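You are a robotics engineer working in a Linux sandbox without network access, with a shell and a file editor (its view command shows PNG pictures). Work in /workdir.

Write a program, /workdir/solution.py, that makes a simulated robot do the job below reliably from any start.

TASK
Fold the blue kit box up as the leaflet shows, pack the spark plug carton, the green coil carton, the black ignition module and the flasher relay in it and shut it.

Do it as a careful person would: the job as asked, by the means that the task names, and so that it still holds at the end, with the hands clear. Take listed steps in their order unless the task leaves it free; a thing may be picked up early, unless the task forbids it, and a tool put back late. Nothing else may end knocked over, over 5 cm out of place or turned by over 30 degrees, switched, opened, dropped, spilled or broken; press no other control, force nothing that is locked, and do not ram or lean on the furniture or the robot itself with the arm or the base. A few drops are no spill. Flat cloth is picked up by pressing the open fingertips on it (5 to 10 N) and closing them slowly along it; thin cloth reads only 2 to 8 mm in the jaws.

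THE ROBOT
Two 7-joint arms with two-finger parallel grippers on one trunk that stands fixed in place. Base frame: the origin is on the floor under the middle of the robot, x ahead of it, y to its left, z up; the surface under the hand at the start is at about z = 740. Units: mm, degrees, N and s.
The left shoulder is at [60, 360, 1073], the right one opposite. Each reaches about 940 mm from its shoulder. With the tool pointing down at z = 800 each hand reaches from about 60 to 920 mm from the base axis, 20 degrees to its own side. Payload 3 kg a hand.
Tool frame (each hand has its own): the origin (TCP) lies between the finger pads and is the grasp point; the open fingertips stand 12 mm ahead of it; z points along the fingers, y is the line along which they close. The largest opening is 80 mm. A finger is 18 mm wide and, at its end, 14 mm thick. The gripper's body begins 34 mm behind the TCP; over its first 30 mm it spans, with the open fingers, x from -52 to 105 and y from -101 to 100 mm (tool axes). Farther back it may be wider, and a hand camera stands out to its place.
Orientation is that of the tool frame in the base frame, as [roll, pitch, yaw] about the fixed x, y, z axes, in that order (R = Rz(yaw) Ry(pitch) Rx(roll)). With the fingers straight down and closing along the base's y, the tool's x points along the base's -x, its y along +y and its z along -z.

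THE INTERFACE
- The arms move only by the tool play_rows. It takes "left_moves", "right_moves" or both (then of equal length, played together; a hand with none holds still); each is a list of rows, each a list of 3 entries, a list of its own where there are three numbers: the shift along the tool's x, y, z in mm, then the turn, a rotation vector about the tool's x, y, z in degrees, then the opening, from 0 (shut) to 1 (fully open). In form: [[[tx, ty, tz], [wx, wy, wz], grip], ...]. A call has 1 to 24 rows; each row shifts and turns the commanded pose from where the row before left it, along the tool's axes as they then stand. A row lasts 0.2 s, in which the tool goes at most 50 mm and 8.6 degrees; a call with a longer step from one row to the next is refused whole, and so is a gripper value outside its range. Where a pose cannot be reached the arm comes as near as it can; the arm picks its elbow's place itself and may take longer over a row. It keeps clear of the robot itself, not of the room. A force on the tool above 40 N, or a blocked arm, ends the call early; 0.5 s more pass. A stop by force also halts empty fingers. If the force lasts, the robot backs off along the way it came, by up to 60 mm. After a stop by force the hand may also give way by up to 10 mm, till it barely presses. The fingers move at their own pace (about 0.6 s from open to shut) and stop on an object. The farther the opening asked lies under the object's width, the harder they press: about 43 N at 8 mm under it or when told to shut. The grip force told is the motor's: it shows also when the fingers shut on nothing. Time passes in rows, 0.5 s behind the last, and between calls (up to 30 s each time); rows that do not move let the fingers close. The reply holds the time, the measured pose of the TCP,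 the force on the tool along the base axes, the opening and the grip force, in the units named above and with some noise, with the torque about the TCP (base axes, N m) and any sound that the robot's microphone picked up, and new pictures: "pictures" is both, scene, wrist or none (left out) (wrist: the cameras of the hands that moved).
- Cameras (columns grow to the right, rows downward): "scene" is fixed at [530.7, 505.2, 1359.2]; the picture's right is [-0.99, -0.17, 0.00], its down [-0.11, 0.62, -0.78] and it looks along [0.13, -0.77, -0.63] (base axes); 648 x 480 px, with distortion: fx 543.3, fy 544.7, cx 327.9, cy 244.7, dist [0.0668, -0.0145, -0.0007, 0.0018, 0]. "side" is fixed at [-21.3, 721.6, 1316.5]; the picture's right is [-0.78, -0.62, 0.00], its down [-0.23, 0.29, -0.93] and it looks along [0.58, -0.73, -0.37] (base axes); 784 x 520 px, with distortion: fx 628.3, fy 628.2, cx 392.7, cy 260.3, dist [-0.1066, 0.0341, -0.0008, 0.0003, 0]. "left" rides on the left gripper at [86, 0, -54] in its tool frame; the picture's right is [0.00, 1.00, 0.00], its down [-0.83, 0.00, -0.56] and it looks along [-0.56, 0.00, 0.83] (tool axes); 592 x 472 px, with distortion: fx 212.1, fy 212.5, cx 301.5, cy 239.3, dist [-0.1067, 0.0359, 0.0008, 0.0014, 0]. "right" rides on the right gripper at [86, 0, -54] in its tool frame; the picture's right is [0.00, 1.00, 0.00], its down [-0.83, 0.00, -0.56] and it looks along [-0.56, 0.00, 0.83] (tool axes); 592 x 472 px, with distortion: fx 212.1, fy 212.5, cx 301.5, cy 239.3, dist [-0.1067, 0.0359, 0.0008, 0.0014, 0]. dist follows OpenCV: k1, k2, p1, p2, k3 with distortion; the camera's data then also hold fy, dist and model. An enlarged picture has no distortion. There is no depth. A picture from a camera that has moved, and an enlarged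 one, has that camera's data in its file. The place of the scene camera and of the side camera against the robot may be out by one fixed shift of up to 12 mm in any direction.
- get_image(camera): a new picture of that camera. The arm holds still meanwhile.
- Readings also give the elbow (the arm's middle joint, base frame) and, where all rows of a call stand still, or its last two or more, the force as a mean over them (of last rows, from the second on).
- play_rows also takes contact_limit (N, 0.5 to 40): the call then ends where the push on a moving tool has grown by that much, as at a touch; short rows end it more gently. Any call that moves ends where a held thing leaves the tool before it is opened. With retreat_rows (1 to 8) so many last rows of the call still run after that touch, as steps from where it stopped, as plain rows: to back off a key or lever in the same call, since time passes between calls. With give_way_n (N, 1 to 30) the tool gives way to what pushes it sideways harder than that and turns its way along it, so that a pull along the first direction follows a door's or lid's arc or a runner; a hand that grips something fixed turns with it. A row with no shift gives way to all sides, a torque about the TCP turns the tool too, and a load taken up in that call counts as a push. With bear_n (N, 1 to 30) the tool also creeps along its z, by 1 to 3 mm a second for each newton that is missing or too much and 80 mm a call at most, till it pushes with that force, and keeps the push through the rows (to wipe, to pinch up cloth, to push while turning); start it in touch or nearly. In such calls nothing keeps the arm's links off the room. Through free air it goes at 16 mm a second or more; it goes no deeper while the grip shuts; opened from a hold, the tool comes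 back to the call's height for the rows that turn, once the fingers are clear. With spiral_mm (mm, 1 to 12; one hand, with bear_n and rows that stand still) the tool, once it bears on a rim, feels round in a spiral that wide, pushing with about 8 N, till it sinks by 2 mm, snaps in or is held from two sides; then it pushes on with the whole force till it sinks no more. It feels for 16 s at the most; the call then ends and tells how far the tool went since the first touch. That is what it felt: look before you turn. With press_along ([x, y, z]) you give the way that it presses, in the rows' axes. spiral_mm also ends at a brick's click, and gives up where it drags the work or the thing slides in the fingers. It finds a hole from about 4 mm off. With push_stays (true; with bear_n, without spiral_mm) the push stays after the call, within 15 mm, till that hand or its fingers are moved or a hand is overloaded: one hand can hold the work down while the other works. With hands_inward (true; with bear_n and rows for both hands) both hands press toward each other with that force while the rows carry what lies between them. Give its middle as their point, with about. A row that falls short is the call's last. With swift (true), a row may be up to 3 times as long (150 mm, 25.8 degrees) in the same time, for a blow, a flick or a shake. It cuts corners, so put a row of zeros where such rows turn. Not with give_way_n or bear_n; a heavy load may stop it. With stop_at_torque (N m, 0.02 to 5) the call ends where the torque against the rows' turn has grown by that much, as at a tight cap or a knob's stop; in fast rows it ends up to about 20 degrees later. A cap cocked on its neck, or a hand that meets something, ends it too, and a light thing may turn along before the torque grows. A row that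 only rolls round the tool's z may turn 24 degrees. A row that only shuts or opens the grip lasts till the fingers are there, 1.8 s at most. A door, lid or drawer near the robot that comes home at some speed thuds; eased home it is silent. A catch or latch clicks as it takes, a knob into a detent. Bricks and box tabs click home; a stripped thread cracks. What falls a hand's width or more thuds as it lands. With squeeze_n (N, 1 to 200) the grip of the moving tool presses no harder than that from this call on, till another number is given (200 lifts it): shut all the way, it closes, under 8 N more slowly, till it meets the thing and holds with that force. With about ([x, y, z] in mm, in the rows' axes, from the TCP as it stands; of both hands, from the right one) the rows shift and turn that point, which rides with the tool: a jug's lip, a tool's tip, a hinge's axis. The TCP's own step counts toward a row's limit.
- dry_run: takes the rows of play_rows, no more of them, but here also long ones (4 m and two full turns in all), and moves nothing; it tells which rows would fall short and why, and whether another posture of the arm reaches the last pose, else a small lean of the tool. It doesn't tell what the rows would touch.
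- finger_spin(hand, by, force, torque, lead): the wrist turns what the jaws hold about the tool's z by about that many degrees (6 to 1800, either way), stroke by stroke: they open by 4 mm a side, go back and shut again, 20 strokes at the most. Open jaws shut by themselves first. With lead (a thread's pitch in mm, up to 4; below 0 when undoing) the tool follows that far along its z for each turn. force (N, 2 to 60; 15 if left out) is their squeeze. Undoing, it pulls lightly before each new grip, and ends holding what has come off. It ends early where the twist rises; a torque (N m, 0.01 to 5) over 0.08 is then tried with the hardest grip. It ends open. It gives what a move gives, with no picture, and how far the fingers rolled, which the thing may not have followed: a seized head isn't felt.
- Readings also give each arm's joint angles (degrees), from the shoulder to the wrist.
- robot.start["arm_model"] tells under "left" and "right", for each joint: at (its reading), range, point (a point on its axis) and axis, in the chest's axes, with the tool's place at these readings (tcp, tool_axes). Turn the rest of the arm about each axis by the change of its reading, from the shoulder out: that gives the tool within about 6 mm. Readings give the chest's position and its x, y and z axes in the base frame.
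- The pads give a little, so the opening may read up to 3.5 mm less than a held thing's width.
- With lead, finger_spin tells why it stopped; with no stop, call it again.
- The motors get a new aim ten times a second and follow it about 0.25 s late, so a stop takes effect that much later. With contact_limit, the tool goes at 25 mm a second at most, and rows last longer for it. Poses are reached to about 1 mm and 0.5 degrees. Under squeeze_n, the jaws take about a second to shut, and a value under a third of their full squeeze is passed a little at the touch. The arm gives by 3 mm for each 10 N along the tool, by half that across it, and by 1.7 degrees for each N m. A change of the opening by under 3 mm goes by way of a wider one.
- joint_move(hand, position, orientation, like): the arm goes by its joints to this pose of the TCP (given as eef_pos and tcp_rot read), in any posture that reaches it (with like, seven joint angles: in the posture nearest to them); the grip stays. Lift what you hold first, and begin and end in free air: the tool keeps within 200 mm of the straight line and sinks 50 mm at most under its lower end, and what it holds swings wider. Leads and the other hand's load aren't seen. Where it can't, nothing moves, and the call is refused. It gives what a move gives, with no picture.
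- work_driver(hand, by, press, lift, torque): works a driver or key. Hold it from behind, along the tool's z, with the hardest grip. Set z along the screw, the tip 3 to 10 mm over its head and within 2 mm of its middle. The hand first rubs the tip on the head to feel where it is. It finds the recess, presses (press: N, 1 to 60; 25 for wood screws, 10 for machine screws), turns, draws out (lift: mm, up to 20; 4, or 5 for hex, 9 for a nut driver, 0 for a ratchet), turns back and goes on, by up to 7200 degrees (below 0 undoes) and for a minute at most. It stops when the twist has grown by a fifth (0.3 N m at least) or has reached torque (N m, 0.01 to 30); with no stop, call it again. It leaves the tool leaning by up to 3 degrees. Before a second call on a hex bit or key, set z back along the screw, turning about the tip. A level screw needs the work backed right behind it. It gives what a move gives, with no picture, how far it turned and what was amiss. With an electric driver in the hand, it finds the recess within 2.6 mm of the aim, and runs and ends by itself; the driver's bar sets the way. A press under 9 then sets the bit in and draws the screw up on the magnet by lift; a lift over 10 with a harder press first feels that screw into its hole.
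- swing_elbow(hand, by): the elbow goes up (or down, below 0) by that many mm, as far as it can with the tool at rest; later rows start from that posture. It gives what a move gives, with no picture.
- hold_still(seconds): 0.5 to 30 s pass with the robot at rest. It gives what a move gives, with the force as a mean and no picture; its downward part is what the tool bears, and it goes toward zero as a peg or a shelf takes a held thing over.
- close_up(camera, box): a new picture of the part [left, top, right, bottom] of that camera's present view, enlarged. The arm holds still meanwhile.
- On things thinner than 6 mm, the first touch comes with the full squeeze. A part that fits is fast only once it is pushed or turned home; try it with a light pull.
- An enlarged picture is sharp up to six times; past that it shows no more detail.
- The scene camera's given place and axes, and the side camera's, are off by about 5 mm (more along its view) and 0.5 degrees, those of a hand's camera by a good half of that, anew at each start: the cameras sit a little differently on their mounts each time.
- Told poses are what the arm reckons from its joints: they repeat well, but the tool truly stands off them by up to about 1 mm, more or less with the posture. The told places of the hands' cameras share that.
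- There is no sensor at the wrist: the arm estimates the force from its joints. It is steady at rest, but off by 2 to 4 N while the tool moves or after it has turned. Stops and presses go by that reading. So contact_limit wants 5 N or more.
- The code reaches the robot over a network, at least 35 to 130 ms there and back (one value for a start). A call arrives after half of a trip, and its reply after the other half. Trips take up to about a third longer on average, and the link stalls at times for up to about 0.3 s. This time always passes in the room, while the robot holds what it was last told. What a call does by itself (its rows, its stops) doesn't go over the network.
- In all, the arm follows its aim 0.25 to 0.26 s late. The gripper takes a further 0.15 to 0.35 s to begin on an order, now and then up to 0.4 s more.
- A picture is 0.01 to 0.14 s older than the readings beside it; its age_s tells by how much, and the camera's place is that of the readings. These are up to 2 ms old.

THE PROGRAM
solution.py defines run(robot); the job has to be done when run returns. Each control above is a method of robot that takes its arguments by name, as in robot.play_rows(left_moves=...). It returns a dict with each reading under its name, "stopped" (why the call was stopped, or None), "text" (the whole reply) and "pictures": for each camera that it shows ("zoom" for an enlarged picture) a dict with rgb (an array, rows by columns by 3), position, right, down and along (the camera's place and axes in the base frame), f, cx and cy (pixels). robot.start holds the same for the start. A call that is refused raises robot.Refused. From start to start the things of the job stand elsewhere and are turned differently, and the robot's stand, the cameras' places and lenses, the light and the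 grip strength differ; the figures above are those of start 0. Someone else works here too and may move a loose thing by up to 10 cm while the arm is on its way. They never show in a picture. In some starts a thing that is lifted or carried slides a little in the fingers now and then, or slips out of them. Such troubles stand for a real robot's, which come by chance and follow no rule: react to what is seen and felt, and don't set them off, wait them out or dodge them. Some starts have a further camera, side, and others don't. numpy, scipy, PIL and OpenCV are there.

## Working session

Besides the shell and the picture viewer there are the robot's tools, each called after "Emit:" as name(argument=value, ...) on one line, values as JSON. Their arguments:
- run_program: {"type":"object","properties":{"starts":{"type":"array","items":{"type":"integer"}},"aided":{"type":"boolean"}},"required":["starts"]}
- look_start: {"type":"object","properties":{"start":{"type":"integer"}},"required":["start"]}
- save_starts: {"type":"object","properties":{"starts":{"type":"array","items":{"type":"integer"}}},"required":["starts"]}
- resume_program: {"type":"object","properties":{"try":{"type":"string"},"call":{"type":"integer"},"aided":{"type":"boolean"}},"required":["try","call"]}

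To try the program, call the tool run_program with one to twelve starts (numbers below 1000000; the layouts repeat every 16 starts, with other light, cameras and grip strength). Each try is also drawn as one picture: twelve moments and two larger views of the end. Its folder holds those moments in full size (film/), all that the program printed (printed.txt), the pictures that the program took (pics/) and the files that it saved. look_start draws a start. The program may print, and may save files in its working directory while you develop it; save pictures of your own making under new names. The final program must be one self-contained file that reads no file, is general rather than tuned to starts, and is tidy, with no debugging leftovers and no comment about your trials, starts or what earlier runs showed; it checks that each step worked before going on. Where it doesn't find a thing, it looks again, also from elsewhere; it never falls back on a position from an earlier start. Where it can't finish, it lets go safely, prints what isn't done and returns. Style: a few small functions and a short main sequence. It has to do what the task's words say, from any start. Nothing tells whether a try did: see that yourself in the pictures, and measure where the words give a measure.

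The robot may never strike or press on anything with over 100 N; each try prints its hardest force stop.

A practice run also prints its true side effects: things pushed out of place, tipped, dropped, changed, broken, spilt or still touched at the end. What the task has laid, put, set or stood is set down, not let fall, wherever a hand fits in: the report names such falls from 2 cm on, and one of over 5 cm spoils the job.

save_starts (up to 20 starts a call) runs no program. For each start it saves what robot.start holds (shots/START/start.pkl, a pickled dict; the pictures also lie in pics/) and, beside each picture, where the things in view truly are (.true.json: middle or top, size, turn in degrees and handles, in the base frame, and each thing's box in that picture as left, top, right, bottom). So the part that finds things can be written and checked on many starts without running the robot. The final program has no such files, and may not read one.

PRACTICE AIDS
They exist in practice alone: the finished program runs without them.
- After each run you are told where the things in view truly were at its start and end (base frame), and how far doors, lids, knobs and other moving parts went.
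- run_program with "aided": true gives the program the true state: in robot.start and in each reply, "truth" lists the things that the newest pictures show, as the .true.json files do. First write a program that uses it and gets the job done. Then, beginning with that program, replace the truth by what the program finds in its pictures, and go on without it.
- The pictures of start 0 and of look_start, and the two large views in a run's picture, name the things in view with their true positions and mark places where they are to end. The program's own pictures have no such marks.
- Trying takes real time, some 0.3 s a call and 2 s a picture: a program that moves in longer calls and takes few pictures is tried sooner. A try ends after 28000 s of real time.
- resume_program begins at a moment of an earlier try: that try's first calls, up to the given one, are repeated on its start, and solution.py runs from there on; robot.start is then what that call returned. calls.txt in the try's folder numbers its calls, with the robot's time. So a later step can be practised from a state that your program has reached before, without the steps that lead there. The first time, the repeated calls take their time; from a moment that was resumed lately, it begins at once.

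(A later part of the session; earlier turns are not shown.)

Emit:
run_program(starts=[15,1], aided=true)

```text
start 15: the program ran to its end; ended at 54 s after 38 calls; force stops 0; side effects: none; picture: runs/094_start15/film.png
truly, at the start (base frame, mm): blue kit box middle [672.0, -60.0, 741.0], turned 172.0 degrees; spark plug carton middle [647.0, -560.0, 752.0], turned 175.0 degrees; blue kit box inside top [672.0, -61.0, 742.0], turned 172.0 degrees; green coil carton middle [631.0, -442.0, 762.0], turned 40.0 degrees; black ignition module middle [586.0, 175.0, 751.0], turned -83.0 degrees; flasher relay middle [683.0, 185.0, 760.0], turned -2.0 degrees; blue kit box right front ear middle [575.0, 55.0, 741.0], turned to -0.0 degrees (shut 90.0, open 0.0); blue kit box right lid wing middle [543.0, -246.0, 741.0], turned to 0.0 degrees (shut 90.0, open 0.0); blue kit box inner wall middle [693.0, 95.0, 741.0], turned to -0.0 degrees (shut 90.0, open 0.0); blue kit box wall top middle [689.0, 68.0, 741.0], turned to -0.0 degrees (shut 90.0, open 0.0); blue kit box front wall middle [685.0, 40.0, 741.0], turned to -0.0 degrees (shut 90.0, open 0.0); blue kit box right side middle [561.0, -45.0, 741.0], turned to -0.0 degrees (shut 90.0, open 0.0); blue kit box lid flap middle [633.0, -348.0, 741.0], turned to 0.0 degrees (shut 90.0, open 0.0); blue kit box lid middle [646.0, -256.0, 741.0], turned to 0.0 degrees (shut 90.0, open 0.0); blue kit box right back ear middle [548.0, -145.0, 741.0], turned to 0.0 degrees (shut 90.0, open 0.0); blue kit box back wall middle [659.0, -160.0, 741.0], turned to -0.0 degrees (shut 90.0, open 0.0)
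truly, at the end (base frame, mm): blue kit box middle [672.0, -60.0, 741.0], turned 172.0 degrees; spark plug carton middle [651.0, -537.0, 752.0], turned 175.0 degrees; blue kit box inside top [672.0, -61.0, 742.0], turned 172.0 degrees; green coil carton middle [631.0, -442.0, 762.0], turned 40.0 degrees; black ignition module middle [586.0, 175.0, 751.0], turned -83.0 degrees; flasher relay middle [683.0, 185.0, 760.0], turned -2.0 degrees; blue kit box lid flap middle [633.0, -348.0, 741.0], turned to 0.0 degrees (shut 90.0, open 0.0); blue kit box right front ear middle [575.0, 55.0, 741.0], turned to -0.0 degrees (shut 90.0, open 0.0); blue kit box inner wall middle [693.0, 95.0, 741.0], turned to -0.0 degrees (shut 90.0, open 0.0); blue kit box wall top middle [689.0, 68.0, 741.0], turned to -0.0 degrees (shut 90.0, open 0.0); blue kit box lid middle [646.0, -256.0, 741.0], turned to 0.0 degrees (shut 90.0, open 0.0); blue kit box right lid wing middle [543.0, -246.0, 741.0], turned to 0.0 degrees (shut 90.0, open 0.0); blue kit box front wall middle [685.0, 40.0, 741.0], turned to -0.0 degrees (shut 90.0, open 0.0); blue kit box left lid wing middle [747.0, -273.0, 741.0], turned to 0.0 degrees (shut 90.0, open 0.0); blue kit box right side middle [561.0, -45.0, 741.0], turned to -0.0 degrees (shut 90.0, open 0.0); blue kit box back wall middle [659.0, -160.0, 741.0], turned to -0.0 degrees (shut 90.0, open 0.0)
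truly, parts that move: blue kit box right front ear turns from 90 (shut) to 0 (open) degrees: -0 at the start, -0 to -0 on the way, -0 at the end; blue kit box right lid wing turns from 90 (shut) to 0 (open) degrees: 0 at the start, 0 to 0 on the way, 0 at the end; blue kit box inner wall turns from 90 (shut) to 0 (open) degrees: -0 at the start, -0 to -0 on the way, -0 at the end; blue kit box wall top turns from 90 (shut) to 0 (open) degrees: -0 at the start, -0 to -0 on the way, -0 at the end; blue kit box front wall turns from 90 (shut) to 0 (open) degrees: -0 at the start, -0 to -0 on the way, -0 at the end; blue kit box right side turns from 90 (shut) to 0 (open) degrees: -0 at the start, -0 to -0 on the way, -0 at the end; blue kit box lid flap turns from 90 (shut) to 0 (open) degrees: 0 at the start, 0 to 0 on the way, 0 at the end; blue kit box lid turns from 90 (shut) to 0 (open) degrees: 0 at the start, 0 to 0 on the way, 0 at the end

start 1: the program ran to its end; ended at 47 s after 33 calls; force stops 0; side effects: none; picture: runs/094_start1/film.png
truly, at the start (base frame, mm): blue kit box middle [649.0, -156.0, 741.0], turned -179.0 degrees; spark plug carton middle [729.0, -533.0, 752.0], turned 65.0 degrees; blue kit box inside top [649.0, -157.0, 742.0], turned -179.0 degrees; green coil carton middle [733.0, -635.0, 762.0], turned -160.0 degrees; black ignition module middle [587.0, 85.0, 751.0], turned 155.0 degrees; flasher relay middle [665.0, 97.0, 760.0], turned -6.0 degrees; blue kit box inner wall middle [646.0, 1.0, 741.0], turned to -0.0 degrees (shut 90.0, open 0.0); blue kit box wall top middle [646.0, -27.0, 741.0], turned to -0.0 degrees (shut 90.0, open 0.0); blue kit box front wall middle [647.0, -55.0, 741.0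], turned to -0.0 degrees (shut 90.0, open 0.0); blue kit box left front ear middle [759.0, -53.0, 741.0], turned to -0.0 degrees (shut 90.0, open 0.0); blue kit box right front ear middle [535.0, -56.0, 741.0], turned to -0.0 degrees (shut 90.0, open 0.0); blue kit box right lid wing middle [549.0, -359.0, 741.0], turned to 0.0 degrees (shut 90.0, open 0.0); blue kit box left side middle [761.0, -154.0, 741.0], turned to -0.0 degrees (shut 90.0, open 0.0); blue kit box right side middle [536.0, -158.0, 741.0], turned to -0.0 degrees (shut 90.0, open 0.0); blue kit box lid flap middle [653.0, -446.0, 741.0], turned to 0.0 degrees (shut 90.0, open 0.0); blue kit box right back ear middle [539.0, -258.0, 741.0], turned to 0.0 degrees (shut 90.0, open 0.0)
truly, at the end (base frame, mm): blue kit box middle [649.0, -156.0, 741.0], turned -179.0 degrees; spark plug carton middle [729.0, -531.0, 752.0], turned 64.0 degrees; blue kit box inside top [649.0, -157.0, 742.0], turned -179.0 degrees; green coil carton middle [724.0, -598.0, 762.0], turned -162.0 degrees; black ignition module middle [587.0, 85.0, 751.0], turned 155.0 degrees; flasher relay middle [665.0, 97.0, 760.0], turned -6.0 degrees; blue kit box right lid wing middle [549.0, -359.0, 741.0], turned to 0.0 degrees (shut 90.0, open 0.0); blue kit box lid flap middle [653.0, -446.0, 741.0], turned to 0.0 degrees (shut 90.0, open 0.0); blue kit box lid middle [652.0, -354.0, 741.0], turned to 0.0 degrees (shut 90.0, open 0.0); blue kit box right back ear middle [539.0, -258.0, 741.0], turned to 0.0 degrees (shut 90.0, open 0.0); blue kit box back wall middle [650.0, -257.0, 741.0], turned to -0.0 degrees (shut 90.0, open 0.0); blue kit box left lid wing middle [755.0, -355.0, 741.0], turned to 0.0 degrees (shut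 90.0, open 0.0); blue kit box inner wall middle [646.0, 1.0, 741.0], turned to -0.0 degrees (shut 90.0, open 0.0); folded blue t-shirt middle [647.0, 451.0, 769.0], turned -89.0 degrees; blue kit box wall top middle [646.0, -27.0, 741.0], turned to -0.0 degrees (shut 90.0, open 0.0); folded blue t-shirt middle [655.0, 442.0, 749.0], turned -91.0 degrees
truly, parts that move: blue kit box inner wall turns from 90 (shut) to 0 (open) degrees: -0 at the start, -0 to -0 on the way, -0 at the end; blue kit box wall top turns from 90 (shut) to 0 (open) degrees: -0 at the start, -0 to -0 on the way, -0 at the end; blue kit box front wall turns from 90 (shut) to 0 (open) degrees: -0 at the start, -0 to -0 on the way, -0 at the end; blue kit box left front ear turns from 90 (shut) to 0 (open) degrees: -0 at the start, -0 to -0 on the way, -0 at the end; blue kit box right front ear turns from 90 (shut) to 0 (open) degrees: -0 at the start, -0 to -0 on the way, -0 at the end; blue kit box right lid wing turns from 90 (shut) to 0 (open) degrees: 0 at the start, 0 to 0 on the way, 0 at the end; blue kit box left side turns from 90 (shut) to 0 (open) degrees: -0 at the start, -0 to -0 on the way, -0 at the end; blue kit box right side turns from 90 (shut) to 0 (open) degrees: -0 at the start, -0 to -0 on the way, -0 at the end
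```

```bash
cd /workdir && grep -v ' box ' runs/094_*/log.txt -h | cut -c1-200
```

```text
  room [ 496. 1027. -699.  216.  848. -505.  -17.]
  #10 parts spark[726 -539 63]e[-2 -6 -1] flasher[659 104 -1]e[-6 7 4] ignition[584 92 -30]e[-2 7 -5] coil[730 -645 15]e[-3 -10 -5]
gap to wall spark plug carton 114.83013508993372
gap to wall coil carton 26.243240393689234
    drift #17 r [0.5 0.1 2.4]
  #21 parts spark[726 -539 63]e[-2 -6 -1] flasher[659 102 17]e[-6 6 -7] ignition[584 92 -30]e[-2 7 -5] coil[731 -645 13]e[-2 -10 -6]
graspable True
    drift #29 r [ 0.7 -1.2  2.6]
  #33 parts spark[726 -537 61]e[-2 -6 -2] flasher[659 104 0]e[-6 7 6] ignition[584 90 -30]e[-2 6 -5] coil[721 -603 21]e[-3 -5 3]
  room [ 502. 1027. -639.  255.  839. -361.  100.]
  #10 parts spark[644 -560 -3]e[-3 0 1] ignition[587 170 -80]e[2 -4 3] flasher[684 180 -3]e[1 -5 -2] coil[629 -442 37]e[-2 0 -2]
gap to wall spark plug carton 64.1479552350105
    drift #18 r [1.8 1.2 4.4]
  #23 parts spark[644 -576 -3]e[-4 -2 1] ignition[587 170 -75]e[2 -4 8] flasher[683 180 -3]e[0 -5 -2] coil[627 -442 39]e[-4 0 -1]
graspable False
    drift #31 r [ 0.4 -1.7  3.3]
  #38 parts spark[649 -538 -6]e[-2 -1 -1] ignition[588 169 -82]e[2 -5 0] flasher[684 180 -3]e[1 -5 -2] coil[627 -442 37]e[-4 0 -2]
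gap to wall coil carton 165.352417690751
```

```bash
cd /workdir; ./mk 0 99 "" 4 && python3 fake.py 2>&1 | tail -3; ./mk 0 99 "" 4
```

```text
    find_room=lambda v:Room(499,-636,267,863,-514,-44)
                       ~~~~^^^^^^^^^^^^^^^^^^^^^^^^^^^
TypeError: Room.__new__() missing 1 required positional argument: 'easel_to'
```

Emit:
run_program(starts=[106,112,113,114,115,116,117,118], aided=true)

```text
start 106: the program ran to its end; ended at 1268 s after 818 calls; force stops 0; side effects: none; picture: runs/095_start106/film.png
truly, at the start (base frame, mm): blue kit box middle [715.0, -181.0, 741.0], turned -179.0 degrees; spark plug carton middle [637.0, -544.0, 752.0], turned -169.0 degrees; blue kit box inside top [715.0, -182.0, 742.0], turned -179.0 degrees; green coil carton middle [742.0, -517.0, 764.0], turned -105.0 degrees; black ignition module middle [884.0, 132.0, 751.0], turned 145.0 degrees; flasher relay middle [770.0, 39.0, 760.0], turned -83.0 degrees; blue kit box inner wall middle [712.0, -24.0, 741.0], turned to -0.0 degrees (shut 90.0, open 0.0); blue kit box wall top middle [712.0, -52.0, 741.0], turned to -0.0 degrees (shut 90.0, open 0.0); blue kit box front wall middle [713.0, -80.0, 741.0], turned to -0.0 degrees (shut 90.0, open 0.0); blue kit box right front ear middle [601.0, -82.0, 741.0], turned to -0.0 degrees (shut 90.0, open 0.0); blue kit box left front ear middle [825.0, -77.0, 741.0], turned to -0.0 degrees (shut 90.0, open 0.0); blue kit box right side middle [603.0, -183.0, 741.0], turned to -0.0 degrees (shut 90.0, open 0.0); blue kit box right lid wing middle [616.0, -384.0, 741.0], turned to 0.0 degrees (shut 90.0, open 0.0); blue kit box right back ear middle [605.0, -283.0, 741.0], turned to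 0.0 degrees (shut 90.0, open 0.0); blue kit box left side middle [827.0, -179.0, 741.0], turned to 0.0 degrees (shut 90.0, open 0.0); blue kit box back wall middle [717.0, -282.0, 741.0], turned to -0.0 degrees (shut 90.0, open 0.0)
truly, at the end (base frame, mm): blue kit box middle [598.0, -118.0, 741.0], turned -179.0 degrees; spark plug carton middle [592.0, -162.0, 754.0], turned -180.0 degrees; blue kit box inside top [598.0, -119.0, 742.0], turned -179.0 degrees; green coil carton middle [651.0, -113.0, 764.0], turned -180.0 degrees; black ignition module middle [596.0, -104.0, 753.0], turned 90.0 degrees; flasher relay middle [545.0, -99.0, 762.0], turned -22.0 degrees; blue kit box wall top middle [597.0, -45.0, 793.0], turned to 89.4 degrees (shut 90.0, open 0.0); blue kit box back wall middle [599.0, -193.0, 767.0], turned to 87.8 degrees (shut 90.0, open 0.0); blue kit box right back ear middle [541.0, -191.0, 767.0], turned to 89.5 degrees (shut 90.0, open 0.0); blue kit box left back ear middle [658.0, -189.0, 767.0], turned to 89.5 degrees (shut 90.0, open 0.0); blue kit box front wall middle [597.0, -43.0, 767.0], turned to 89.5 degrees (shut 90.0, open 0.0); blue kit box inner wall middle [597.0, -48.0, 767.0], turned to 89.8 degrees (shut 90.0, open 0.0); blue kit box right front ear middle [540.0, -46.0, 767.0], turned to 89.6 degrees (shut 90.0, open 0.0); blue kit box lid flap middle [597.0, -51.0, 768.0], turned to 86.5 degrees (shut 90.0, open 0.0); folded blue t-shirt middle [647.0, 451.0, 769.0], turned -89.0 degrees; blue kit box left front ear middle [654.0, -44.0, 767.0], turned to 89.6 degrees (shut 90.0, open 0.0)
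truly, parts that move: blue kit box inner wall turns from 90 (shut) to 0 (open) degrees: -0 at the start, -0 to 106.8 on the way, 89.8 at the end; blue kit box wall top turns from 90 (shut) to 0 (open) degrees: -0 at the start, -0.5 to 102.5 on the way, 89.4 at the end; blue kit box front wall turns from 90 (shut) to 0 (open) degrees: -0 at the start, -0 to 90.5 on the way, 89.5 at the end; blue kit box right front ear turns from 90 (shut) to 0 (open) degrees: -0 at the start, -45.2 to 154.2 on the way, 89.6 at the end; blue kit box left front ear turns from 90 (shut) to 0 (open) degrees: -0 at the start, -39.6 to 153.4 on the way, 89.6 at the end; blue kit box right side turns from 90 (shut) to 0 (open) degrees: -0 at the start, -0.1 to 153.8 on the way, 89.4 at the end; blue kit box right lid wing turns from 90 (shut) to 0 (open) degrees: 0 at the start, -0.1 to 153 on the way, 91.2 at the end; blue kit box right back ear turns from 90 (shut) to 0 (open) degrees: 0 at the start, -45.2 to 152.4 on the way, 89.5 at the end

start 112: the program ran to its end; ended at 1203 s after 795 calls; force stops 0; side effects: none; picture: runs/095_start112/film.png
truly, at the start (base frame, mm): blue kit box middle [702.0, -192.0, 741.0], turned 160.0 degrees; spark plug carton middle [597.0, -518.0, 753.0], turned 42.0 degrees; blue kit box inside top [702.0, -193.0, 742.0], turned 160.0 degrees; green coil carton middle [797.0, -541.0, 762.0], turned -87.0 degrees; black ignition module middle [570.0, 108.0, 751.0], turned 87.0 degrees; flasher relay middle [805.0, 75.0, 760.0], turned -27.0 degrees; blue kit box right lid wing middle [536.0, -346.0, 741.0], turned to 0.0 degrees (shut 90.0, open 0.0); blue kit box right back ear middle [563.0, -248.0, 741.0], turned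 to 0.0 degrees (shut 90.0, open 0.0); blue kit box lid middle [634.0, -378.0, 741.0], turned to -0.0 degrees (shut 90.0, open 0.0); blue kit box lid flap middle [602.0, -465.0, 741.0], turned to -0.0 degrees (shut 90.0, open 0.0); blue kit box back wall middle [667.0, -287.0, 741.0], turned to -0.0 degrees (shut 90.0, open 0.0); blue kit box right side middle [597.0, -154.0, 741.0], turned to -0.0 degrees (shut 90.0, open 0.0); blue kit box left lid wing middle [729.0, -416.0, 741.0], turned to 0.0 degrees (shut 90.0, open 0.0); blue kit box right front ear middle [632.0, -58.0, 741.0], turned to -0.0 degrees (shut 90.0, open 0.0); blue kit box left back ear middle [773.0, -324.0, 741.0], turned to 0.0 degrees (shut 90.0, open 0.0)
truly, at the end (base frame, mm): blue kit box middle [599.0, -118.0, 741.0], turned 179.0 degrees; spark plug carton middle [593.0, -164.0, 754.0], turned -2.0 degrees; blue kit box inside top [599.0, -119.0, 742.0], turned 179.0 degrees; green coil carton middle [654.0, -116.0, 764.0], turned -91.0 degrees; black ignition module middle [601.0, -107.0, 753.0], turned 88.0 degrees; flasher relay middle [551.0, -97.0, 762.0], turned 37.0 degrees; blue kit box wall top middle [601.0, -46.0, 793.0], turned to 91.3 degrees (shut 90.0, open 0.0); blue kit box back wall middle [597.0, -194.0, 767.0], turned to 87.7 degrees (shut 90.0, open 0.0); blue kit box right back ear middle [539.0, -189.0, 767.0], turned to 89.5 degrees (shut 90.0, open 0.0); blue kit box left back ear middle [656.0, -192.0, 767.0], turned to 89.5 degrees (shut 90.0, open 0.0); blue kit box front wall middle [601.0, -43.0, 767.0], turned to 89.5 degrees (shut 90.0, open 0.0); blue kit box right front ear middle [544.0, -44.0, 767.0], turned to 89.6 degrees (shut 90.0, open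 0.0); blue kit box inner wall middle [601.0, -48.0, 767.0], turned to 87.9 degrees (shut 90.0, open 0.0); folded blue t-shirt middle [647.0, 451.0, 769.0], turned -89.0 degrees; blue kit box lid flap middle [601.0, -52.0, 770.0], turned to 87.1 degrees (shut 90.0, open 0.0); blue kit box left front ear middle [658.0, -47.0, 767.0], turned to 89.6 degrees (shut 90.0, open 0.0)
truly, parts that move: blue kit box right lid wing turns from 90 (shut) to 0 (open) degrees: 0 at the start, 0 to 150.4 on the way, 89.1 at the end; blue kit box right back ear turns from 90 (shut) to 0 (open) degrees: 0 at the start, -35.7 to 154 on the way, 89.5 at the end; blue kit box lid turns from 90 (shut) to 0 (open) degrees: -0 at the start, -0.7 to 92.8 on the way, 92.8 at the end; blue kit box lid flap turns from 90 (shut) to 0 (open) degrees: -0 at the start, -0.1 to 101.4 on the way, 87.1 at the end; blue kit box back wall turns from 90 (shut) to 0 (open) degrees: -0 at the start, -3.1 to 90.5 on the way, 87.7 at the end; blue kit box right side turns from 90 (shut) to 0 (open) degrees: -0 at the start, -0 to 151.7 on the way, 89.3 at the end; blue kit box left lid wing turns from 90 (shut) to 0 (open) degrees: 0 at the start, 0 to 149.9 on the way, 89.1 at the end; blue kit box right front ear turns from 90 (shut) to 0 (open) degrees: -0 at the start, -35.8 to 154.4 on the way, 89.6 at the end

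start 113: the program ran to its end; ended at 1192 s after 776 calls; force stops 0; side effects: none; picture: runs/095_start113/film.png
truly, at the start (base frame, mm): blue kit box middle [649.0, -156.0, 741.0], turned -179.0 degrees; spark plug carton middle [729.0, -533.0, 752.0], turned 65.0 degrees; blue kit box inside top [649.0, -157.0, 742.0], turned -179.0 degrees; green coil carton middle [733.0, -635.0, 762.0], turned -160.0 degrees; black ignition module middle [587.0, 85.0, 751.0], turned 155.0 degrees; flasher relay middle [665.0, 97.0, 760.0], turned -6.0 degrees; blue kit box inner wall middle [646.0, 1.0, 741.0], turned to -0.0 degrees (shut 90.0, open 0.0); blue kit box wall top middle [646.0, -27.0, 741.0], turned to -0.0 degrees (shut 90.0, open 0.0); blue kit box front wall middle [647.0, -55.0, 741.0], turned to -0.0 degrees (shut 90.0, open 0.0); blue kit box left front ear middle [759.0, -53.0, 741.0], turned to -0.0 degrees (shut 90.0, open 0.0); blue kit box right lid wing middle [549.0, -359.0, 741.0], turned to 0.0 degrees (shut 90.0, open 0.0); blue kit box right front ear middle [535.0, -56.0, 741.0], turned to -0.0 degrees (shut 90.0, open 0.0); blue kit box lid flap middle [653.0, -446.0, 741.0], turned to 0.0 degrees (shut 90.0, open 0.0); blue kit box left side middle [761.0, -154.0, 741.0], turned to -0.0 degrees (shut 90.0, open 0.0); blue kit box lid middle [652.0, -354.0, 741.0], turned to 0.0 degrees (shut 90.0, open 0.0); blue kit box right side middle [536.0, -158.0, 741.0], turned to -0.0 degrees (shut 90.0, open 0.0)
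truly, at the end (base frame, mm): blue kit box middle [593.0, -110.0, 741.0], turned -179.0 degrees; spark plug carton middle [585.0, -156.0, 754.0], turned 1.0 degrees; blue kit box inside top [593.0, -112.0, 742.0], turned -179.0 degrees; green coil carton middle [644.0, -106.0, 764.0], turned -90.0 degrees; black ignition module middle [588.0, -98.0, 753.0], turned 91.0 degrees; flasher relay middle [538.0, -93.0, 762.0], turned 63.0 degrees; blue kit box wall top middle [592.0, -38.0, 793.0], turned to 89.2 degrees (shut 90.0, open 0.0); blue kit box back wall middle [593.0, -186.0, 767.0], turned to 87.7 degrees (shut 90.0, open 0.0); blue kit box front wall middle [592.0, -36.0, 767.0], turned to 89.5 degrees (shut 90.0, open 0.0); blue kit box inner wall middle [592.0, -41.0, 767.0], turned to 90.0 degrees (shut 90.0, open 0.0); blue kit box right back ear middle [535.0, -183.0, 767.0], turned to 89.5 degrees (shut 90.0, open 0.0); blue kit box lid flap middle [592.0, -44.0, 769.0], turned to 86.7 degrees (shut 90.0, open 0.0); blue kit box right front ear middle [535.0, -39.0, 767.0], turned to 89.6 degrees (shut 90.0, open 0.0); blue kit box left front ear middle [649.0, -37.0, 767.0], turned to 89.6 degrees (shut 90.0, open 0.0); blue kit box left back ear middle [652.0, -182.0, 767.0], turned to 89.5 degrees (shut 90.0, open 0.0); folded blue t-shirt middle [647.0, 451.0, 769.0], turned -89.0 degrees
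truly, parts that move: blue kit box inner wall turns from 90 (shut) to 0 (open) degrees: -0 at the start, -0.2 to 103.3 on the way, 90 at the end; blue kit box wall top turns from 90 (shut) to 0 (open) degrees: -0 at the start, -0.4 to 102.3 on the way, 89.2 at the end; blue kit box front wall turns from 90 (shut) to 0 (open) degrees: -0 at the start, -0 to 90.5 on the way, 89.5 at the end; blue kit box left front ear turns from 90 (shut) to 0 (open) degrees: -0 at the start, -40 to 153.6 on the way, 89.6 at the end; blue kit box right lid wing turns from 90 (shut) to 0 (open) degrees: 0 at the start, -0.6 to 153.5 on the way, 91.4 at the end; blue kit box right front ear turns from 90 (shut) to 0 (open) degrees: -0 at the start, -46.6 to 153.5 on the way, 89.6 at the end; blue kit box lid flap turns from 90 (shut) to 0 (open) degrees: 0 at the start, 0 to 102.2 on the way, 86.7 at the end; blue kit box left side turns from 90 (shut) to 0 (open) degrees: -0 at the start, -0 to 152.6 on the way, 89.5 at the end

start 114: the program ran to its end; ended at 1252 s after 838 calls; force stops 0; side effects: none; picture: runs/095_start114/film.png
truly, at the start (base frame, mm): blue kit box middle [708.0, -23.0, 741.0], turned -178.0 degrees; spark plug carton middle [529.0, -237.0, 752.0], turned -108.0 degrees; blue kit box inside top [708.0, -24.0, 742.0], turned -178.0 degrees; green coil carton middle [763.0, -467.0, 762.0], turned -178.0 degrees; black ignition module middle [833.0, 170.0, 751.0], turned 53.0 degrees; flasher relay middle [539.0, -114.0, 760.0], turned 10.0 degrees; blue kit box right front ear middle [593.0, 75.0, 741.0], turned to -0.0 degrees (shut 90.0, open 0.0); blue kit box right side middle [596.0, -26.0, 741.0], turned to -0.0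 degrees (shut 90.0, open 0.0); blue kit box wall top middle [704.0, 106.0, 741.0], turned to -0.0 degrees (shut 90.0, open 0.0); blue kit box front wall middle [705.0, 78.0, 741.0], turned to -0.0 degrees (shut 90.0, open 0.0); blue kit box inner wall middle [703.0, 134.0, 741.0], turned to -0.0 degrees (shut 90.0, open 0.0); blue kit box right lid wing middle [612.0, -227.0, 741.0], turned to 0.0 degrees (shut 90.0, open 0.0); blue kit box lid flap middle [717.0, -313.0, 741.0], turned to 0.0 degrees (shut 90.0, open 0.0); blue kit box right back ear middle [599.0, -126.0, 741.0], turned to 0.0 degrees (shut 90.0, open 0.0); blue kit box lid middle [714.0, -220.0, 741.0], turned to 0.0 degrees (shut 90.0, open 0.0); blue kit box left front ear middle [816.0, 82.0, 741.0], turned to -0.0 degrees (shut 90.0, open 0.0)
truly, at the end (base frame, mm): blue kit box middle [597.0, -108.0, 741.0], turned -178.0 degrees; spark plug carton middle [594.0, -151.0, 754.0], turned -179.0 degrees; blue kit box inside top [597.0, -109.0, 742.0], turned -178.0 degrees; green coil carton middle [651.0, -99.0, 764.0], turned 92.0 degrees; black ignition module middle [598.0, -93.0, 753.0], turned -89.0 degrees; flasher relay middle [547.0, -89.0, 762.0], turned 84.0 degrees; blue kit box wall top middle [594.0, -35.0, 793.0], turned to 88.3 degrees (shut 90.0, open 0.0); blue kit box front wall middle [594.0, -33.0, 767.0], turned to 89.5 degrees (shut 90.0, open 0.0); blue kit box back wall middle [599.0, -183.0, 767.0], turned to 87.7 degrees (shut 90.0, open 0.0); blue kit box inner wall middle [594.0, -38.0, 768.0], turned to 90.9 degrees (shut 90.0, open 0.0); blue kit box lid flap middle [594.0, -41.0, 771.0], turned to 87.4 degrees (shut 90.0, open 0.0); blue kit box right back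 ear middle [541.0, -182.0, 767.0], turned to 89.5 degrees (shut 90.0, open 0.0); blue kit box right front ear middle [537.0, -37.0, 767.0], turned to 89.6 degrees (shut 90.0, open 0.0); blue kit box left front ear middle [651.0, -33.0, 767.0], turned to 89.6 degrees (shut 90.0, open 0.0); blue kit box left back ear middle [658.0, -178.0, 767.0], turned to 89.5 degrees (shut 90.0, open 0.0); blue kit box lid middle [597.0, -113.0, 793.0], turned to 92.4 degrees (shut 90.0, open 0.0)
truly, parts that move: blue kit box right front ear turns from 90 (shut) to 0 (open) degrees: -0 at the start, -42.1 to 154.6 on the way, 89.6 at the end; blue kit box right side turns from 90 (shut) to 0 (open) degrees: -0 at the start, -0.8 to 153 on the way, 89.2 at the end; blue kit box wall top turns from 90 (shut) to 0 (open) degrees: -0 at the start, -0.4 to 102.5 on the way, 88.3 at the end; blue kit box front wall turns from 90 (shut) to 0 (open) degrees: -0 at the start, -0 to 90.5 on the way, 89.5 at the end; blue kit box inner wall turns from 90 (shut) to 0 (open) degrees: -0 at the start, -0.2 to 108.3 on the way, 90.9 at the end; blue kit box right lid wing turns from 90 (shut) to 0 (open) degrees: 0 at the start, 0 to 152.2 on the way, 90.7 at the end; blue kit box lid flap turns from 90 (shut) to 0 (open) degrees: 0 at the start, 0 to 105.2 on the way, 87.4 at the end; blue kit box right back ear turns from 90 (shut) to 0 (open) degrees: 0 at the start, -42 to 152.8 on the way, 89.5 at the end

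start 115: the program ran to its end; ended at 1340 s after 873 calls; force stops 1, the hardest at 40 N; side effects: none; picture: runs/095_start115/film.png
truly, at the start (base frame, mm): blue kit box middle [689.0, -125.0, 741.0], turned 161.0 degrees; spark plug carton middle [728.0, -516.0, 752.0], turned -90.0 degrees; blue kit box inside top [688.0, -126.0, 742.0], turned 161.0 degrees; green coil carton middle [733.0, -618.0, 762.0], turned 147.0 degrees; black ignition module middle [548.0, 129.0, 751.0], turned 132.0 degrees; flasher relay middle [689.0, 127.0, 760.0], turned -75.0 degrees; blue kit box right lid wing middle [525.0, -281.0, 741.0], turned to 0.0 degrees (shut 90.0, open 0.0); blue kit box lid flap middle [592.0, -399.0, 741.0], turned to 0.0 degrees (shut 90.0, open 0.0); blue kit box lid middle [623.0, -312.0, 741.0], turned to 0.0 degrees (shut 90.0, open 0.0); blue kit box right front ear middle [617.0, 8.0, 741.0], turned to -0.0 degrees (shut 90.0, open 0.0); blue kit box right back ear middle [550.0, -182.0, 741.0], turned to 0.0 degrees (shut 90.0, open 0.0); blue kit box right side middle [583.0, -88.0, 741.0], turned to -0.0 degrees (shut 90.0, open 0.0); blue kit box back wall middle [655.0, -220.0, 741.0], turned to -0.0 degrees (shut 90.0, open 0.0); blue kit box left lid wing middle [718.0, -349.0, 741.0], turned to 0.0 degrees (shut 90.0, open 0.0); blue kit box front wall middle [722.0, -30.0, 741.0], turned to -0.0 degrees (shut 90.0, open 0.0); blue kit box wall top middle [732.0, -4.0, 741.0], turned to -0.0 degrees (shut 90.0, open 0.0)
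truly, at the end (base frame, mm): blue kit box middle [606.0, -124.0, 741.0], turned 176.0 degrees; spark plug carton middle [597.0, -168.0, 754.0], turned 176.0 degrees; blue kit box inside top [606.0, -125.0, 742.0], turned 176.0 degrees; green coil carton middle [660.0, -125.0, 764.0], turned -92.0 degrees; black ignition module middle [607.0, -105.0, 753.0], turned 86.0 degrees; flasher relay middle [555.0, -102.0, 762.0], turned -42.0 degrees; blue kit box back wall middle [601.0, -199.0, 767.0], turned to 87.7 degrees (shut 90.0, open 0.0); blue kit box wall top middle [611.0, -51.0, 793.0], turned to 90.7 degrees (shut 90.0, open 0.0); blue kit box right back ear middle [543.0, -192.0, 767.0], turned to 89.5 degrees (shut 90.0, open 0.0); blue kit box left back ear middle [659.0, -200.0, 767.0], turned to 89.5 degrees (shut 90.0, open 0.0); blue kit box right front ear middle [554.0, -48.0, 767.0], turned to 89.6 degrees (shut 90.0, open 0.0); folded blue t-shirt middle [647.0, 451.0, 769.0], turned -89.0 degrees; blue kit box front wall middle [611.0, -49.0, 767.0], turned to 89.5 degrees (shut 90.0, open 0.0); blue kit box inner wall middle [610.0, -54.0, 767.0], turned to 88.5 degrees (shut 90.0, open 0.0); blue kit box lid flap middle [610.0, -58.0, 769.0], turned to 86.7 degrees (shut 90.0, open 0.0); folded blue t-shirt middle [655.0, 442.0, 749.0], turned -91.0 degrees
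truly, parts that move: blue kit box right lid wing turns from 90 (shut) to 0 (open) degrees: 0 at the start, 0 to 153.1 on the way, 90.8 at the end; blue kit box lid flap turns from 90 (shut) to 0 (open) degrees: 0 at the start, 0 to 103.9 on the way, 86.7 at the end; blue kit box lid turns from 90 (shut) to 0 (open) degrees: 0 at the start, -0.1 to 93.2 on the way, 93.2 at the end; blue kit box right front ear turns from 90 (shut) to 0 (open) degrees: -0 at the start, -37.5 to 154.7 on the way, 89.6 at the end; blue kit box right back ear turns from 90 (shut) to 0 (open) degrees: 0 at the start, -37.4 to 153.2 on the way, 89.5 at the end; blue kit box right side turns from 90 (shut) to 0 (open) degrees: -0 at the start, -0 to 152 on the way, 89.9 at the end; blue kit box back wall turns from 90 (shut) to 0 (open) degrees: -0 at the start, -1 to 90.5 on the way, 87.7 at the end; blue kit box left lid wing turns from 90 (shut) to 0 (open) degrees: 0 at the start, 0 to 154.1 on the way, 91.7 at the end

start 116: the program ran to its end; ended at 1182 s after 736 calls; force stops 1, the hardest at 40 N; side effects: none; picture: runs/095_start116/film.png
truly, at the start (base frame, mm): blue kit box middle [691.0, -102.0, 741.0], turned 164.0 degrees; spark plug carton middle [805.0, -496.0, 752.0], turned -141.0 degrees; blue kit box inside top [691.0, -103.0, 742.0], turned 164.0 degrees; green coil carton middle [646.0, -485.0, 762.0], turned 96.0 degrees; black ignition module middle [762.0, 197.0, 751.0], turned 96.0 degrees; flasher relay middle [600.0, 161.0, 760.0], turned -24.0 degrees; blue kit box right lid wing middle [537.0, -267.0, 741.0], turned to 0.0 degrees (shut 90.0, open 0.0); blue kit box lid flap middle [611.0, -381.0, 741.0], turned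 to 0.0 degrees (shut 90.0, open 0.0); blue kit box lid middle [637.0, -292.0, 741.0], turned to 0.0 degrees (shut 90.0, open 0.0); blue kit box right back ear middle [556.0, -167.0, 741.0], turned to 0.0 degrees (shut 90.0, open 0.0); blue kit box right front ear middle [612.0, 26.0, 741.0], turned to -0.0 degrees (shut 90.0, open 0.0); blue kit box back wall middle [664.0, -199.0, 741.0], turned to -0.0 degrees (shut 90.0, open 0.0); blue kit box right side middle [584.0, -71.0, 741.0], turned to -0.0 degrees (shut 90.0, open 0.0); blue kit box left lid wing middle [735.0, -324.0, 741.0], turned to 0.0 degrees (shut 90.0, open 0.0); blue kit box front wall middle [719.0, -5.0, 741.0], turned to -0.0 degrees (shut 90.0, open 0.0); blue kit box wall top middle [727.0, 22.0, 741.0], turned to -0.0 degrees (shut 90.0, open 0.0)
truly, at the end (base frame, mm): blue kit box middle [597.0, -114.0, 741.0], turned 179.0 degrees; spark plug carton middle [588.0, -158.0, 754.0], turned 178.0 degrees; blue kit box inside top [597.0, -115.0, 742.0], turned 179.0 degrees; green coil carton middle [649.0, -111.0, 764.0], turned 89.0 degrees; black ignition module middle [596.0, -103.0, 753.0], turned 88.0 degrees; flasher relay middle [544.0, -94.0, 762.0], turned 38.0 degrees; blue kit box wall top middle [599.0, -42.0, 793.0], turned to 90.0 degrees (shut 90.0, open 0.0); blue kit box back wall middle [596.0, -190.0, 767.0], turned to 87.7 degrees (shut 90.0, open 0.0); blue kit box right back ear middle [538.0, -186.0, 767.0], turned to 89.5 degrees (shut 90.0, open 0.0); blue kit box front wall middle [599.0, -39.0, 767.0], turned to 89.5 degrees (shut 90.0, open 0.0); blue kit box left back ear middle [655.0, -188.0, 767.0], turned to 89.5 degrees (shut 90.0, open 0.0); blue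 kit box right front ear middle [542.0, -41.0, 767.0], turned to 89.6 degrees (shut 90.0, open 0.0); blue kit box inner wall middle [599.0, -45.0, 767.0], turned to 89.2 degrees (shut 90.0, open 0.0); blue kit box lid flap middle [599.0, -48.0, 770.0], turned to 87.2 degrees (shut 90.0, open 0.0); blue kit box left front ear middle [656.0, -43.0, 767.0], turned to 89.6 degrees (shut 90.0, open 0.0); blue kit box lid middle [597.0, -120.0, 793.0], turned to 92.6 degrees (shut 90.0, open 0.0)
truly, parts that move: blue kit box right lid wing turns from 90 (shut) to 0 (open) degrees: 0 at the start, 0 to 151.6 on the way, 89.8 at the end; blue kit box lid flap turns from 90 (shut) to 0 (open) degrees: 0 at the start, 0 to 106.5 on the way, 87.2 at the end; blue kit box lid turns from 90 (shut) to 0 (open) degrees: 0 at the start, -0.7 to 92.6 on the way, 92.6 at the end; blue kit box right back ear turns from 90 (shut) to 0 (open) degrees: 0 at the start, -40.3 to 154.1 on the way, 89.5 at the end; blue kit box right front ear turns from 90 (shut) to 0 (open) degrees: -0 at the start, -40.4 to 153.9 on the way, 89.6 at the end; blue kit box back wall turns from 90 (shut) to 0 (open) degrees: -0 at the start, -1 to 90.5 on the way, 87.7 at the end; blue kit box right side turns from 90 (shut) to 0 (open) degrees: -0 at the start, -0 to 152.6 on the way, 89.3 at the end; blue kit box left lid wing turns from 90 (shut) to 0 (open) degrees: 0 at the start, 0 to 153.9 on the way, 91.6 at the end

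start 117: the program ran to its end; ended at 1237 s after 815 calls; force stops 1, the hardest at 40 N; side effects: none; picture: runs/095_start117/film.png
truly, at the start (base frame, mm): blue kit box middle [658.0, -137.0, 741.0], turned 171.0 degrees; spark plug carton middle [604.0, -473.0, 753.0], turned -158.0 degrees; blue kit box inside top [658.0, -138.0, 742.0], turned 171.0 degrees; green coil carton middle [771.0, -486.0, 762.0], turned -46.0 degrees; black ignition module middle [628.0, 179.0, 751.0], turned 121.0 degrees; flasher relay middle [573.0, 81.0, 760.0], turned -32.0 degrees; blue kit box right lid wing middle [525.0, -320.0, 741.0], turned to 0.0 degrees (shut 90.0, open 0.0); blue kit box lid flap middle [613.0, -424.0, 741.0], turned to -0.0 degrees (shut 90.0, open 0.0); blue kit box lid middle [627.0, -332.0, 741.0], turned to -0.0 degrees (shut 90.0, open 0.0); blue kit box right back ear middle [532.0, -218.0, 741.0], turned to 0.0 degrees (shut 90.0, open 0.0); blue kit box right front ear middle [563.0, -19.0, 741.0], turned to -0.0 degrees (shut 90.0, open 0.0); blue kit box inner wall middle [682.0, 18.0, 741.0], turned to -0.0 degrees (shut 90.0, open 0.0); blue kit box back wall middle [642.0, -236.0, 741.0], turned to -0.0 degrees (shut 90.0, open 0.0); blue kit box wall top middle [678.0, -9.0, 741.0], turned to -0.0 degrees (shut 90.0, open 0.0); blue kit box front wall middle [673.0, -37.0, 741.0], turned to -0.0 degrees (shut 90.0, open 0.0); blue kit box left lid wing middle [728.0, -352.0, 741.0], turned to 0.0 degrees (shut 90.0, open 0.0)
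truly, at the end (base frame, mm): blue kit box middle [598.0, -114.0, 741.0], turned 179.0 degrees; spark plug carton middle [589.0, -158.0, 754.0], turned 179.0 degrees; blue kit box inside top [598.0, -115.0, 742.0], turned 179.0 degrees; green coil carton middle [649.0, -111.0, 764.0], turned -91.0 degrees; black ignition module middle [596.0, -103.0, 753.0], turned 88.0 degrees; flasher relay middle [545.0, -94.0, 762.0], turned 35.0 degrees; blue kit box wall top middle [600.0, -41.0, 793.0], turned to 91.5 degrees (shut 90.0, open 0.0); blue kit box back wall middle [597.0, -190.0, 767.0], turned to 87.7 degrees (shut 90.0, open 0.0); blue kit box front wall middle [600.0, -39.0, 767.0], turned to 89.5 degrees (shut 90.0, open 0.0); blue kit box right back ear middle [538.0, -185.0, 767.0], turned to 89.5 degrees (shut 90.0, open 0.0); blue kit box right front ear middle [543.0, -40.0, 767.0], turned to 89.6 degrees (shut 90.0, open 0.0); blue kit box left back ear middle [655.0, -188.0, 767.0], turned to 89.5 degrees (shut 90.0, open 0.0); blue kit box inner wall middle [600.0, -44.0, 767.0], turned to 87.7 degrees (shut 90.0, open 0.0); blue kit box lid flap middle [600.0, -48.0, 770.0], turned to 87.0 degrees (shut 90.0, open 0.0); blue kit box left front ear middle [657.0, -43.0, 767.0], turned to 89.6 degrees (shut 90.0, open 0.0); blue kit box lid middle [598.0, -119.0, 792.0], turned to 92.9 degrees (shut 90.0, open 0.0)
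truly, parts that move: blue kit box right lid wing turns from 90 (shut) to 0 (open) degrees: 0 at the start, 0 to 152 on the way, 90.6 at the end; blue kit box lid flap turns from 90 (shut) to 0 (open) degrees: -0 at the start, -0 to 107.4 on the way, 87 at the end; blue kit box lid turns from 90 (shut) to 0 (open) degrees: -0 at the start, -0 to 92.9 on the way, 92.9 at the end; blue kit box right back ear turns from 90 (shut) to 0 (open) degrees: 0 at the start, -30.3 to 153.8 on the way, 89.5 at the end; blue kit box right front ear turns from 90 (shut) to 0 (open) degrees: -0 at the start, -30.4 to 153.7 on the way, 89.6 at the end; blue kit box inner wall turns from 90 (shut) to 0 (open) degrees: -0 at the start, -0 to 106.9 on the way, 87.7 at the end; blue kit box back wall turns from 90 (shut) to 0 (open) degrees: -0 at the start, -3.7 to 90.5 on the way, 87.7 at the end; blue kit box wall top turns from 90 (shut) to 0 (open) degrees: -0 at the start, -0.5 to 102.5 on the way, 91.5 at the end

start 118: the program ran to its end; ended at 1340 s after 834 calls; force stops 2, the hardest at 40 N; side effects: none; picture: runs/095_start118/film.png
truly, at the start (base frame, mm): blue kit box middle [661.0, -204.0, 741.0], turned 157.0 degrees; spark plug carton middle [594.0, -546.0, 753.0], turned -117.0 degrees; blue kit box inside top [660.0, -205.0, 742.0], turned 157.0 degrees; green coil carton middle [710.0, -534.0, 762.0], turned -67.0 degrees; black ignition module middle [608.0, 148.0, 751.0], turned -167.0 degrees; flasher relay middle [760.0, -6.0, 760.0], turned -57.0 degrees; blue kit box right lid wing middle [487.0, -348.0, 741.0], turned to 0.0 degrees (shut 90.0, open 0.0); blue kit box lid flap middle [545.0, -471.0, 741.0], turned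 to -0.0 degrees (shut 90.0, open 0.0); blue kit box right front ear middle [599.0, -67.0, 741.0], turned to -0.0 degrees (shut 90.0, open 0.0); blue kit box lid middle [582.0, -385.0, 741.0], turned to -0.0 degrees (shut 90.0, open 0.0); blue kit box right back ear middle [519.0, -251.0, 741.0], turned to 0.0 degrees (shut 90.0, open 0.0); blue kit box right side middle [558.0, -160.0, 741.0], turned to -0.0 degrees (shut 90.0, open 0.0); blue kit box back wall middle [621.0, -296.0, 741.0], turned to 0.0 degrees (shut 90.0, open 0.0); blue kit box left lid wing middle [675.0, -430.0, 741.0], turned to 0.0 degrees (shut 90.0, open 0.0); blue kit box inner wall middle [723.0, -60.0, 741.0], turned to -0.0 degrees (shut 90.0, open 0.0); blue kit box wall top middle [712.0, -86.0, 741.0], turned to -0.0 degrees (shut 90.0, open 0.0)
truly, at the end (base frame, mm): blue kit box middle [602.0, -119.0, 741.0], turned 178.0 degrees; spark plug carton middle [595.0, -163.0, 754.0], turned 177.0 degrees; blue kit box inside top [602.0, -120.0, 742.0], turned 178.0 degrees; green coil carton middle [657.0, -111.0, 764.0], turned -93.0 degrees; black ignition module middle [606.0, -107.0, 753.0], turned 86.0 degrees; flasher relay middle [555.0, -98.0, 762.0], turned 13.0 degrees; blue kit box wall top middle [605.0, -46.0, 793.0], turned to 89.9 degrees (shut 90.0, open 0.0); blue kit box back wall middle [600.0, -194.0, 767.0], turned to 87.7 degrees (shut 90.0, open 0.0); blue kit box right back ear middle [541.0, -189.0, 767.0], turned to 89.5 degrees (shut 90.0, open 0.0); blue kit box left back ear middle [658.0, -193.0, 767.0], turned to 89.5 degrees (shut 90.0, open 0.0); blue kit box front wall middle [605.0, -44.0, 767.0], turned to 89.5 degrees (shut 90.0, open 0.0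); blue kit box right front ear middle [548.0, -44.0, 767.0], turned to 89.6 degrees (shut 90.0, open 0.0); blue kit box inner wall middle [605.0, -49.0, 767.0], turned to 89.3 degrees (shut 90.0, open 0.0); blue kit box lid flap middle [605.0, -52.0, 770.0], turned to 87.2 degrees (shut 90.0, open 0.0); folded blue t-shirt middle [647.0, 451.0, 769.0], turned -89.0 degrees; blue kit box left front ear middle [662.0, -48.0, 767.0], turned to 89.6 degrees (shut 90.0, open 0.0)
truly, parts that move: blue kit box right lid wing turns from 90 (shut) to 0 (open) degrees: 0 at the start, -0.3 to 153.2 on the way, 91.1 at the end; blue kit box lid flap turns from 90 (shut) to 0 (open) degrees: -0 at the start, -0 to 104.6 on the way, 87.2 at the end; blue kit box right front ear turns from 90 (shut) to 0 (open) degrees: -0 at the start, -47.4 to 154.1 on the way, 89.6 at the end; blue kit box lid turns from 90 (shut) to 0 (open) degrees: -0 at the start, -0.1 to 92.6 on the way, 92.6 at the end; blue kit box right back ear turns from 90 (shut) to 0 (open) degrees: 0 at the start, -47.3 to 151.2 on the way, 89.5 at the end; blue kit box right side turns from 90 (shut) to 0 (open) degrees: -0 at the start, -0 to 154.3 on the way, 89.3 at the end; blue kit box back wall turns from 90 (shut) to 0 (open) degrees: 0 at the start, -0.6 to 90.5 on the way, 87.7 at the end; blue kit box left lid wing turns from 90 (shut) to 0 (open) degrees: 0 at the start, 0 to 152.3 on the way, 90.5 at the end
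```

```bash
cd /workdir; ./ls_
```

```text
== 095_start106 0:#0 1:#105 2:#177 3:#247 4:#304 5:#379 6:#425 7:#489 8:#523 9:#744 END #801 t=1247 real 959 clicks 2 picks 9
  TROUBLE #591 no room to grip the ignition module [pack, relocate, g, pick]
  TROUBLE #644  left hand): the held thing left the tool[pack, relocate, g, put]
BW=88 lid=95/93 flap=63/86 NWG=93/91 FWG=92 
== 095_start112 0:#0 1:#119 2:#191 3:#262 4:#319 5:#397 6:#441 7:#505 8:#539 9:#713 END #777 t=1181 real 921 clicks 2 picks 7
BW=88 lid=92/93 flap=64/87 NWG=91/89 FWG=90 
== 095_start113 0:#0 1:#124 2:#196 3:#250 4:#311 5:#386 6:#454 7:#519 8:#551 9:#703 END #759 t=1170 real 919 clicks 2 picks 8
BW=87 lid=93/93 flap=63/87 NWG=92/91 FWG=93 
== 095_start114 0:#0 1:#174 2:#246 3:#300 4:#359 5:#434 6:#477 7:#541 8:#571 9:#765 END #821 t=1232 real 1008 clicks 2 picks 10
  TROUBLE #130 cannot get at the flasher relay [slide_blank, clear_table, relocate, pull_out]
  TROUBLE #135 cannot get at the flasher relay [slide_blank, clear_table, relocate, pull_out]
  TROUBLE #595 the spark plug carton is not properly in the jaws [pack, relocate, g, pick]
BW=89 lid=91/92 flap=65/87 NWG=93/91 FWG=90 
== 095_start115 0:#0 1:#116 2:#190 3:#256 4:#313 5:#439 6:#485 7:#549 8:#584 9:#793 END #856 t=1318 real 1031 clicks 2 picks 9
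  TROUBLE #58 the ignition module is not properly in the jaws [slide_blank, clear_table, relocate, g]
  TROUBLE #345  left hand):  40 N [fold_front, prise, move, play]
BW=89 lid=95/93 flap=62/87 NWG=93/91 FWG=92 
== 095_start116 0:#0 1:#98 2:#170 3:#248 4:#305 5:#382 6:#425 7:#489 8:#524 9:#661 END #719 t=1161 real 894 clicks 2 picks 6
  TROUBLE #177  left hand):  40 N [fold_sides, fold_side, hold, press]
BW=87 lid=93/93 flap=61/87 NWG=92/90 FWG=93 
== 095_start117 0:#0 1:#160 2:#234 3:#303 4:#358 5:#473 6:#517 7:#580 8:#610 9:#740 END #798 t=1216 real 936 clicks 2 picks 8
  TROUBLE #392  left hand):  40 N [fold_front, prise, move, play]
BW=88 lid=92/93 flap=62/87 NWG=92/91 FWG=92 
== 095_start118 0:#0 1:#135 2:#207 3:#280 4:#335 5:#412 6:#456 7:#585 8:#620 9:#752 END #816 t=1318 real 1036 clicks 2 picks 7
  TROUBLE #512  right hand):  40 N ; the commanded pose is now the m [fold_wings_and_flap, fold_until, fold_up, prise]
    CLOSE #513 -16 knob/plate door 185
    CLOSE #514 -15 knob/plate door 184
  TROUBLE #545  right hand):  40 N [fold_wings_and_flap, fold_until, fold_up, prise]
    CLOSE #546 -15 knob/plate door 183
    CLOSE #547 -15 knob/plate door 183
BW=88 lid=93/93 flap=61/87 NWG=94/91 FWG=92 
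```

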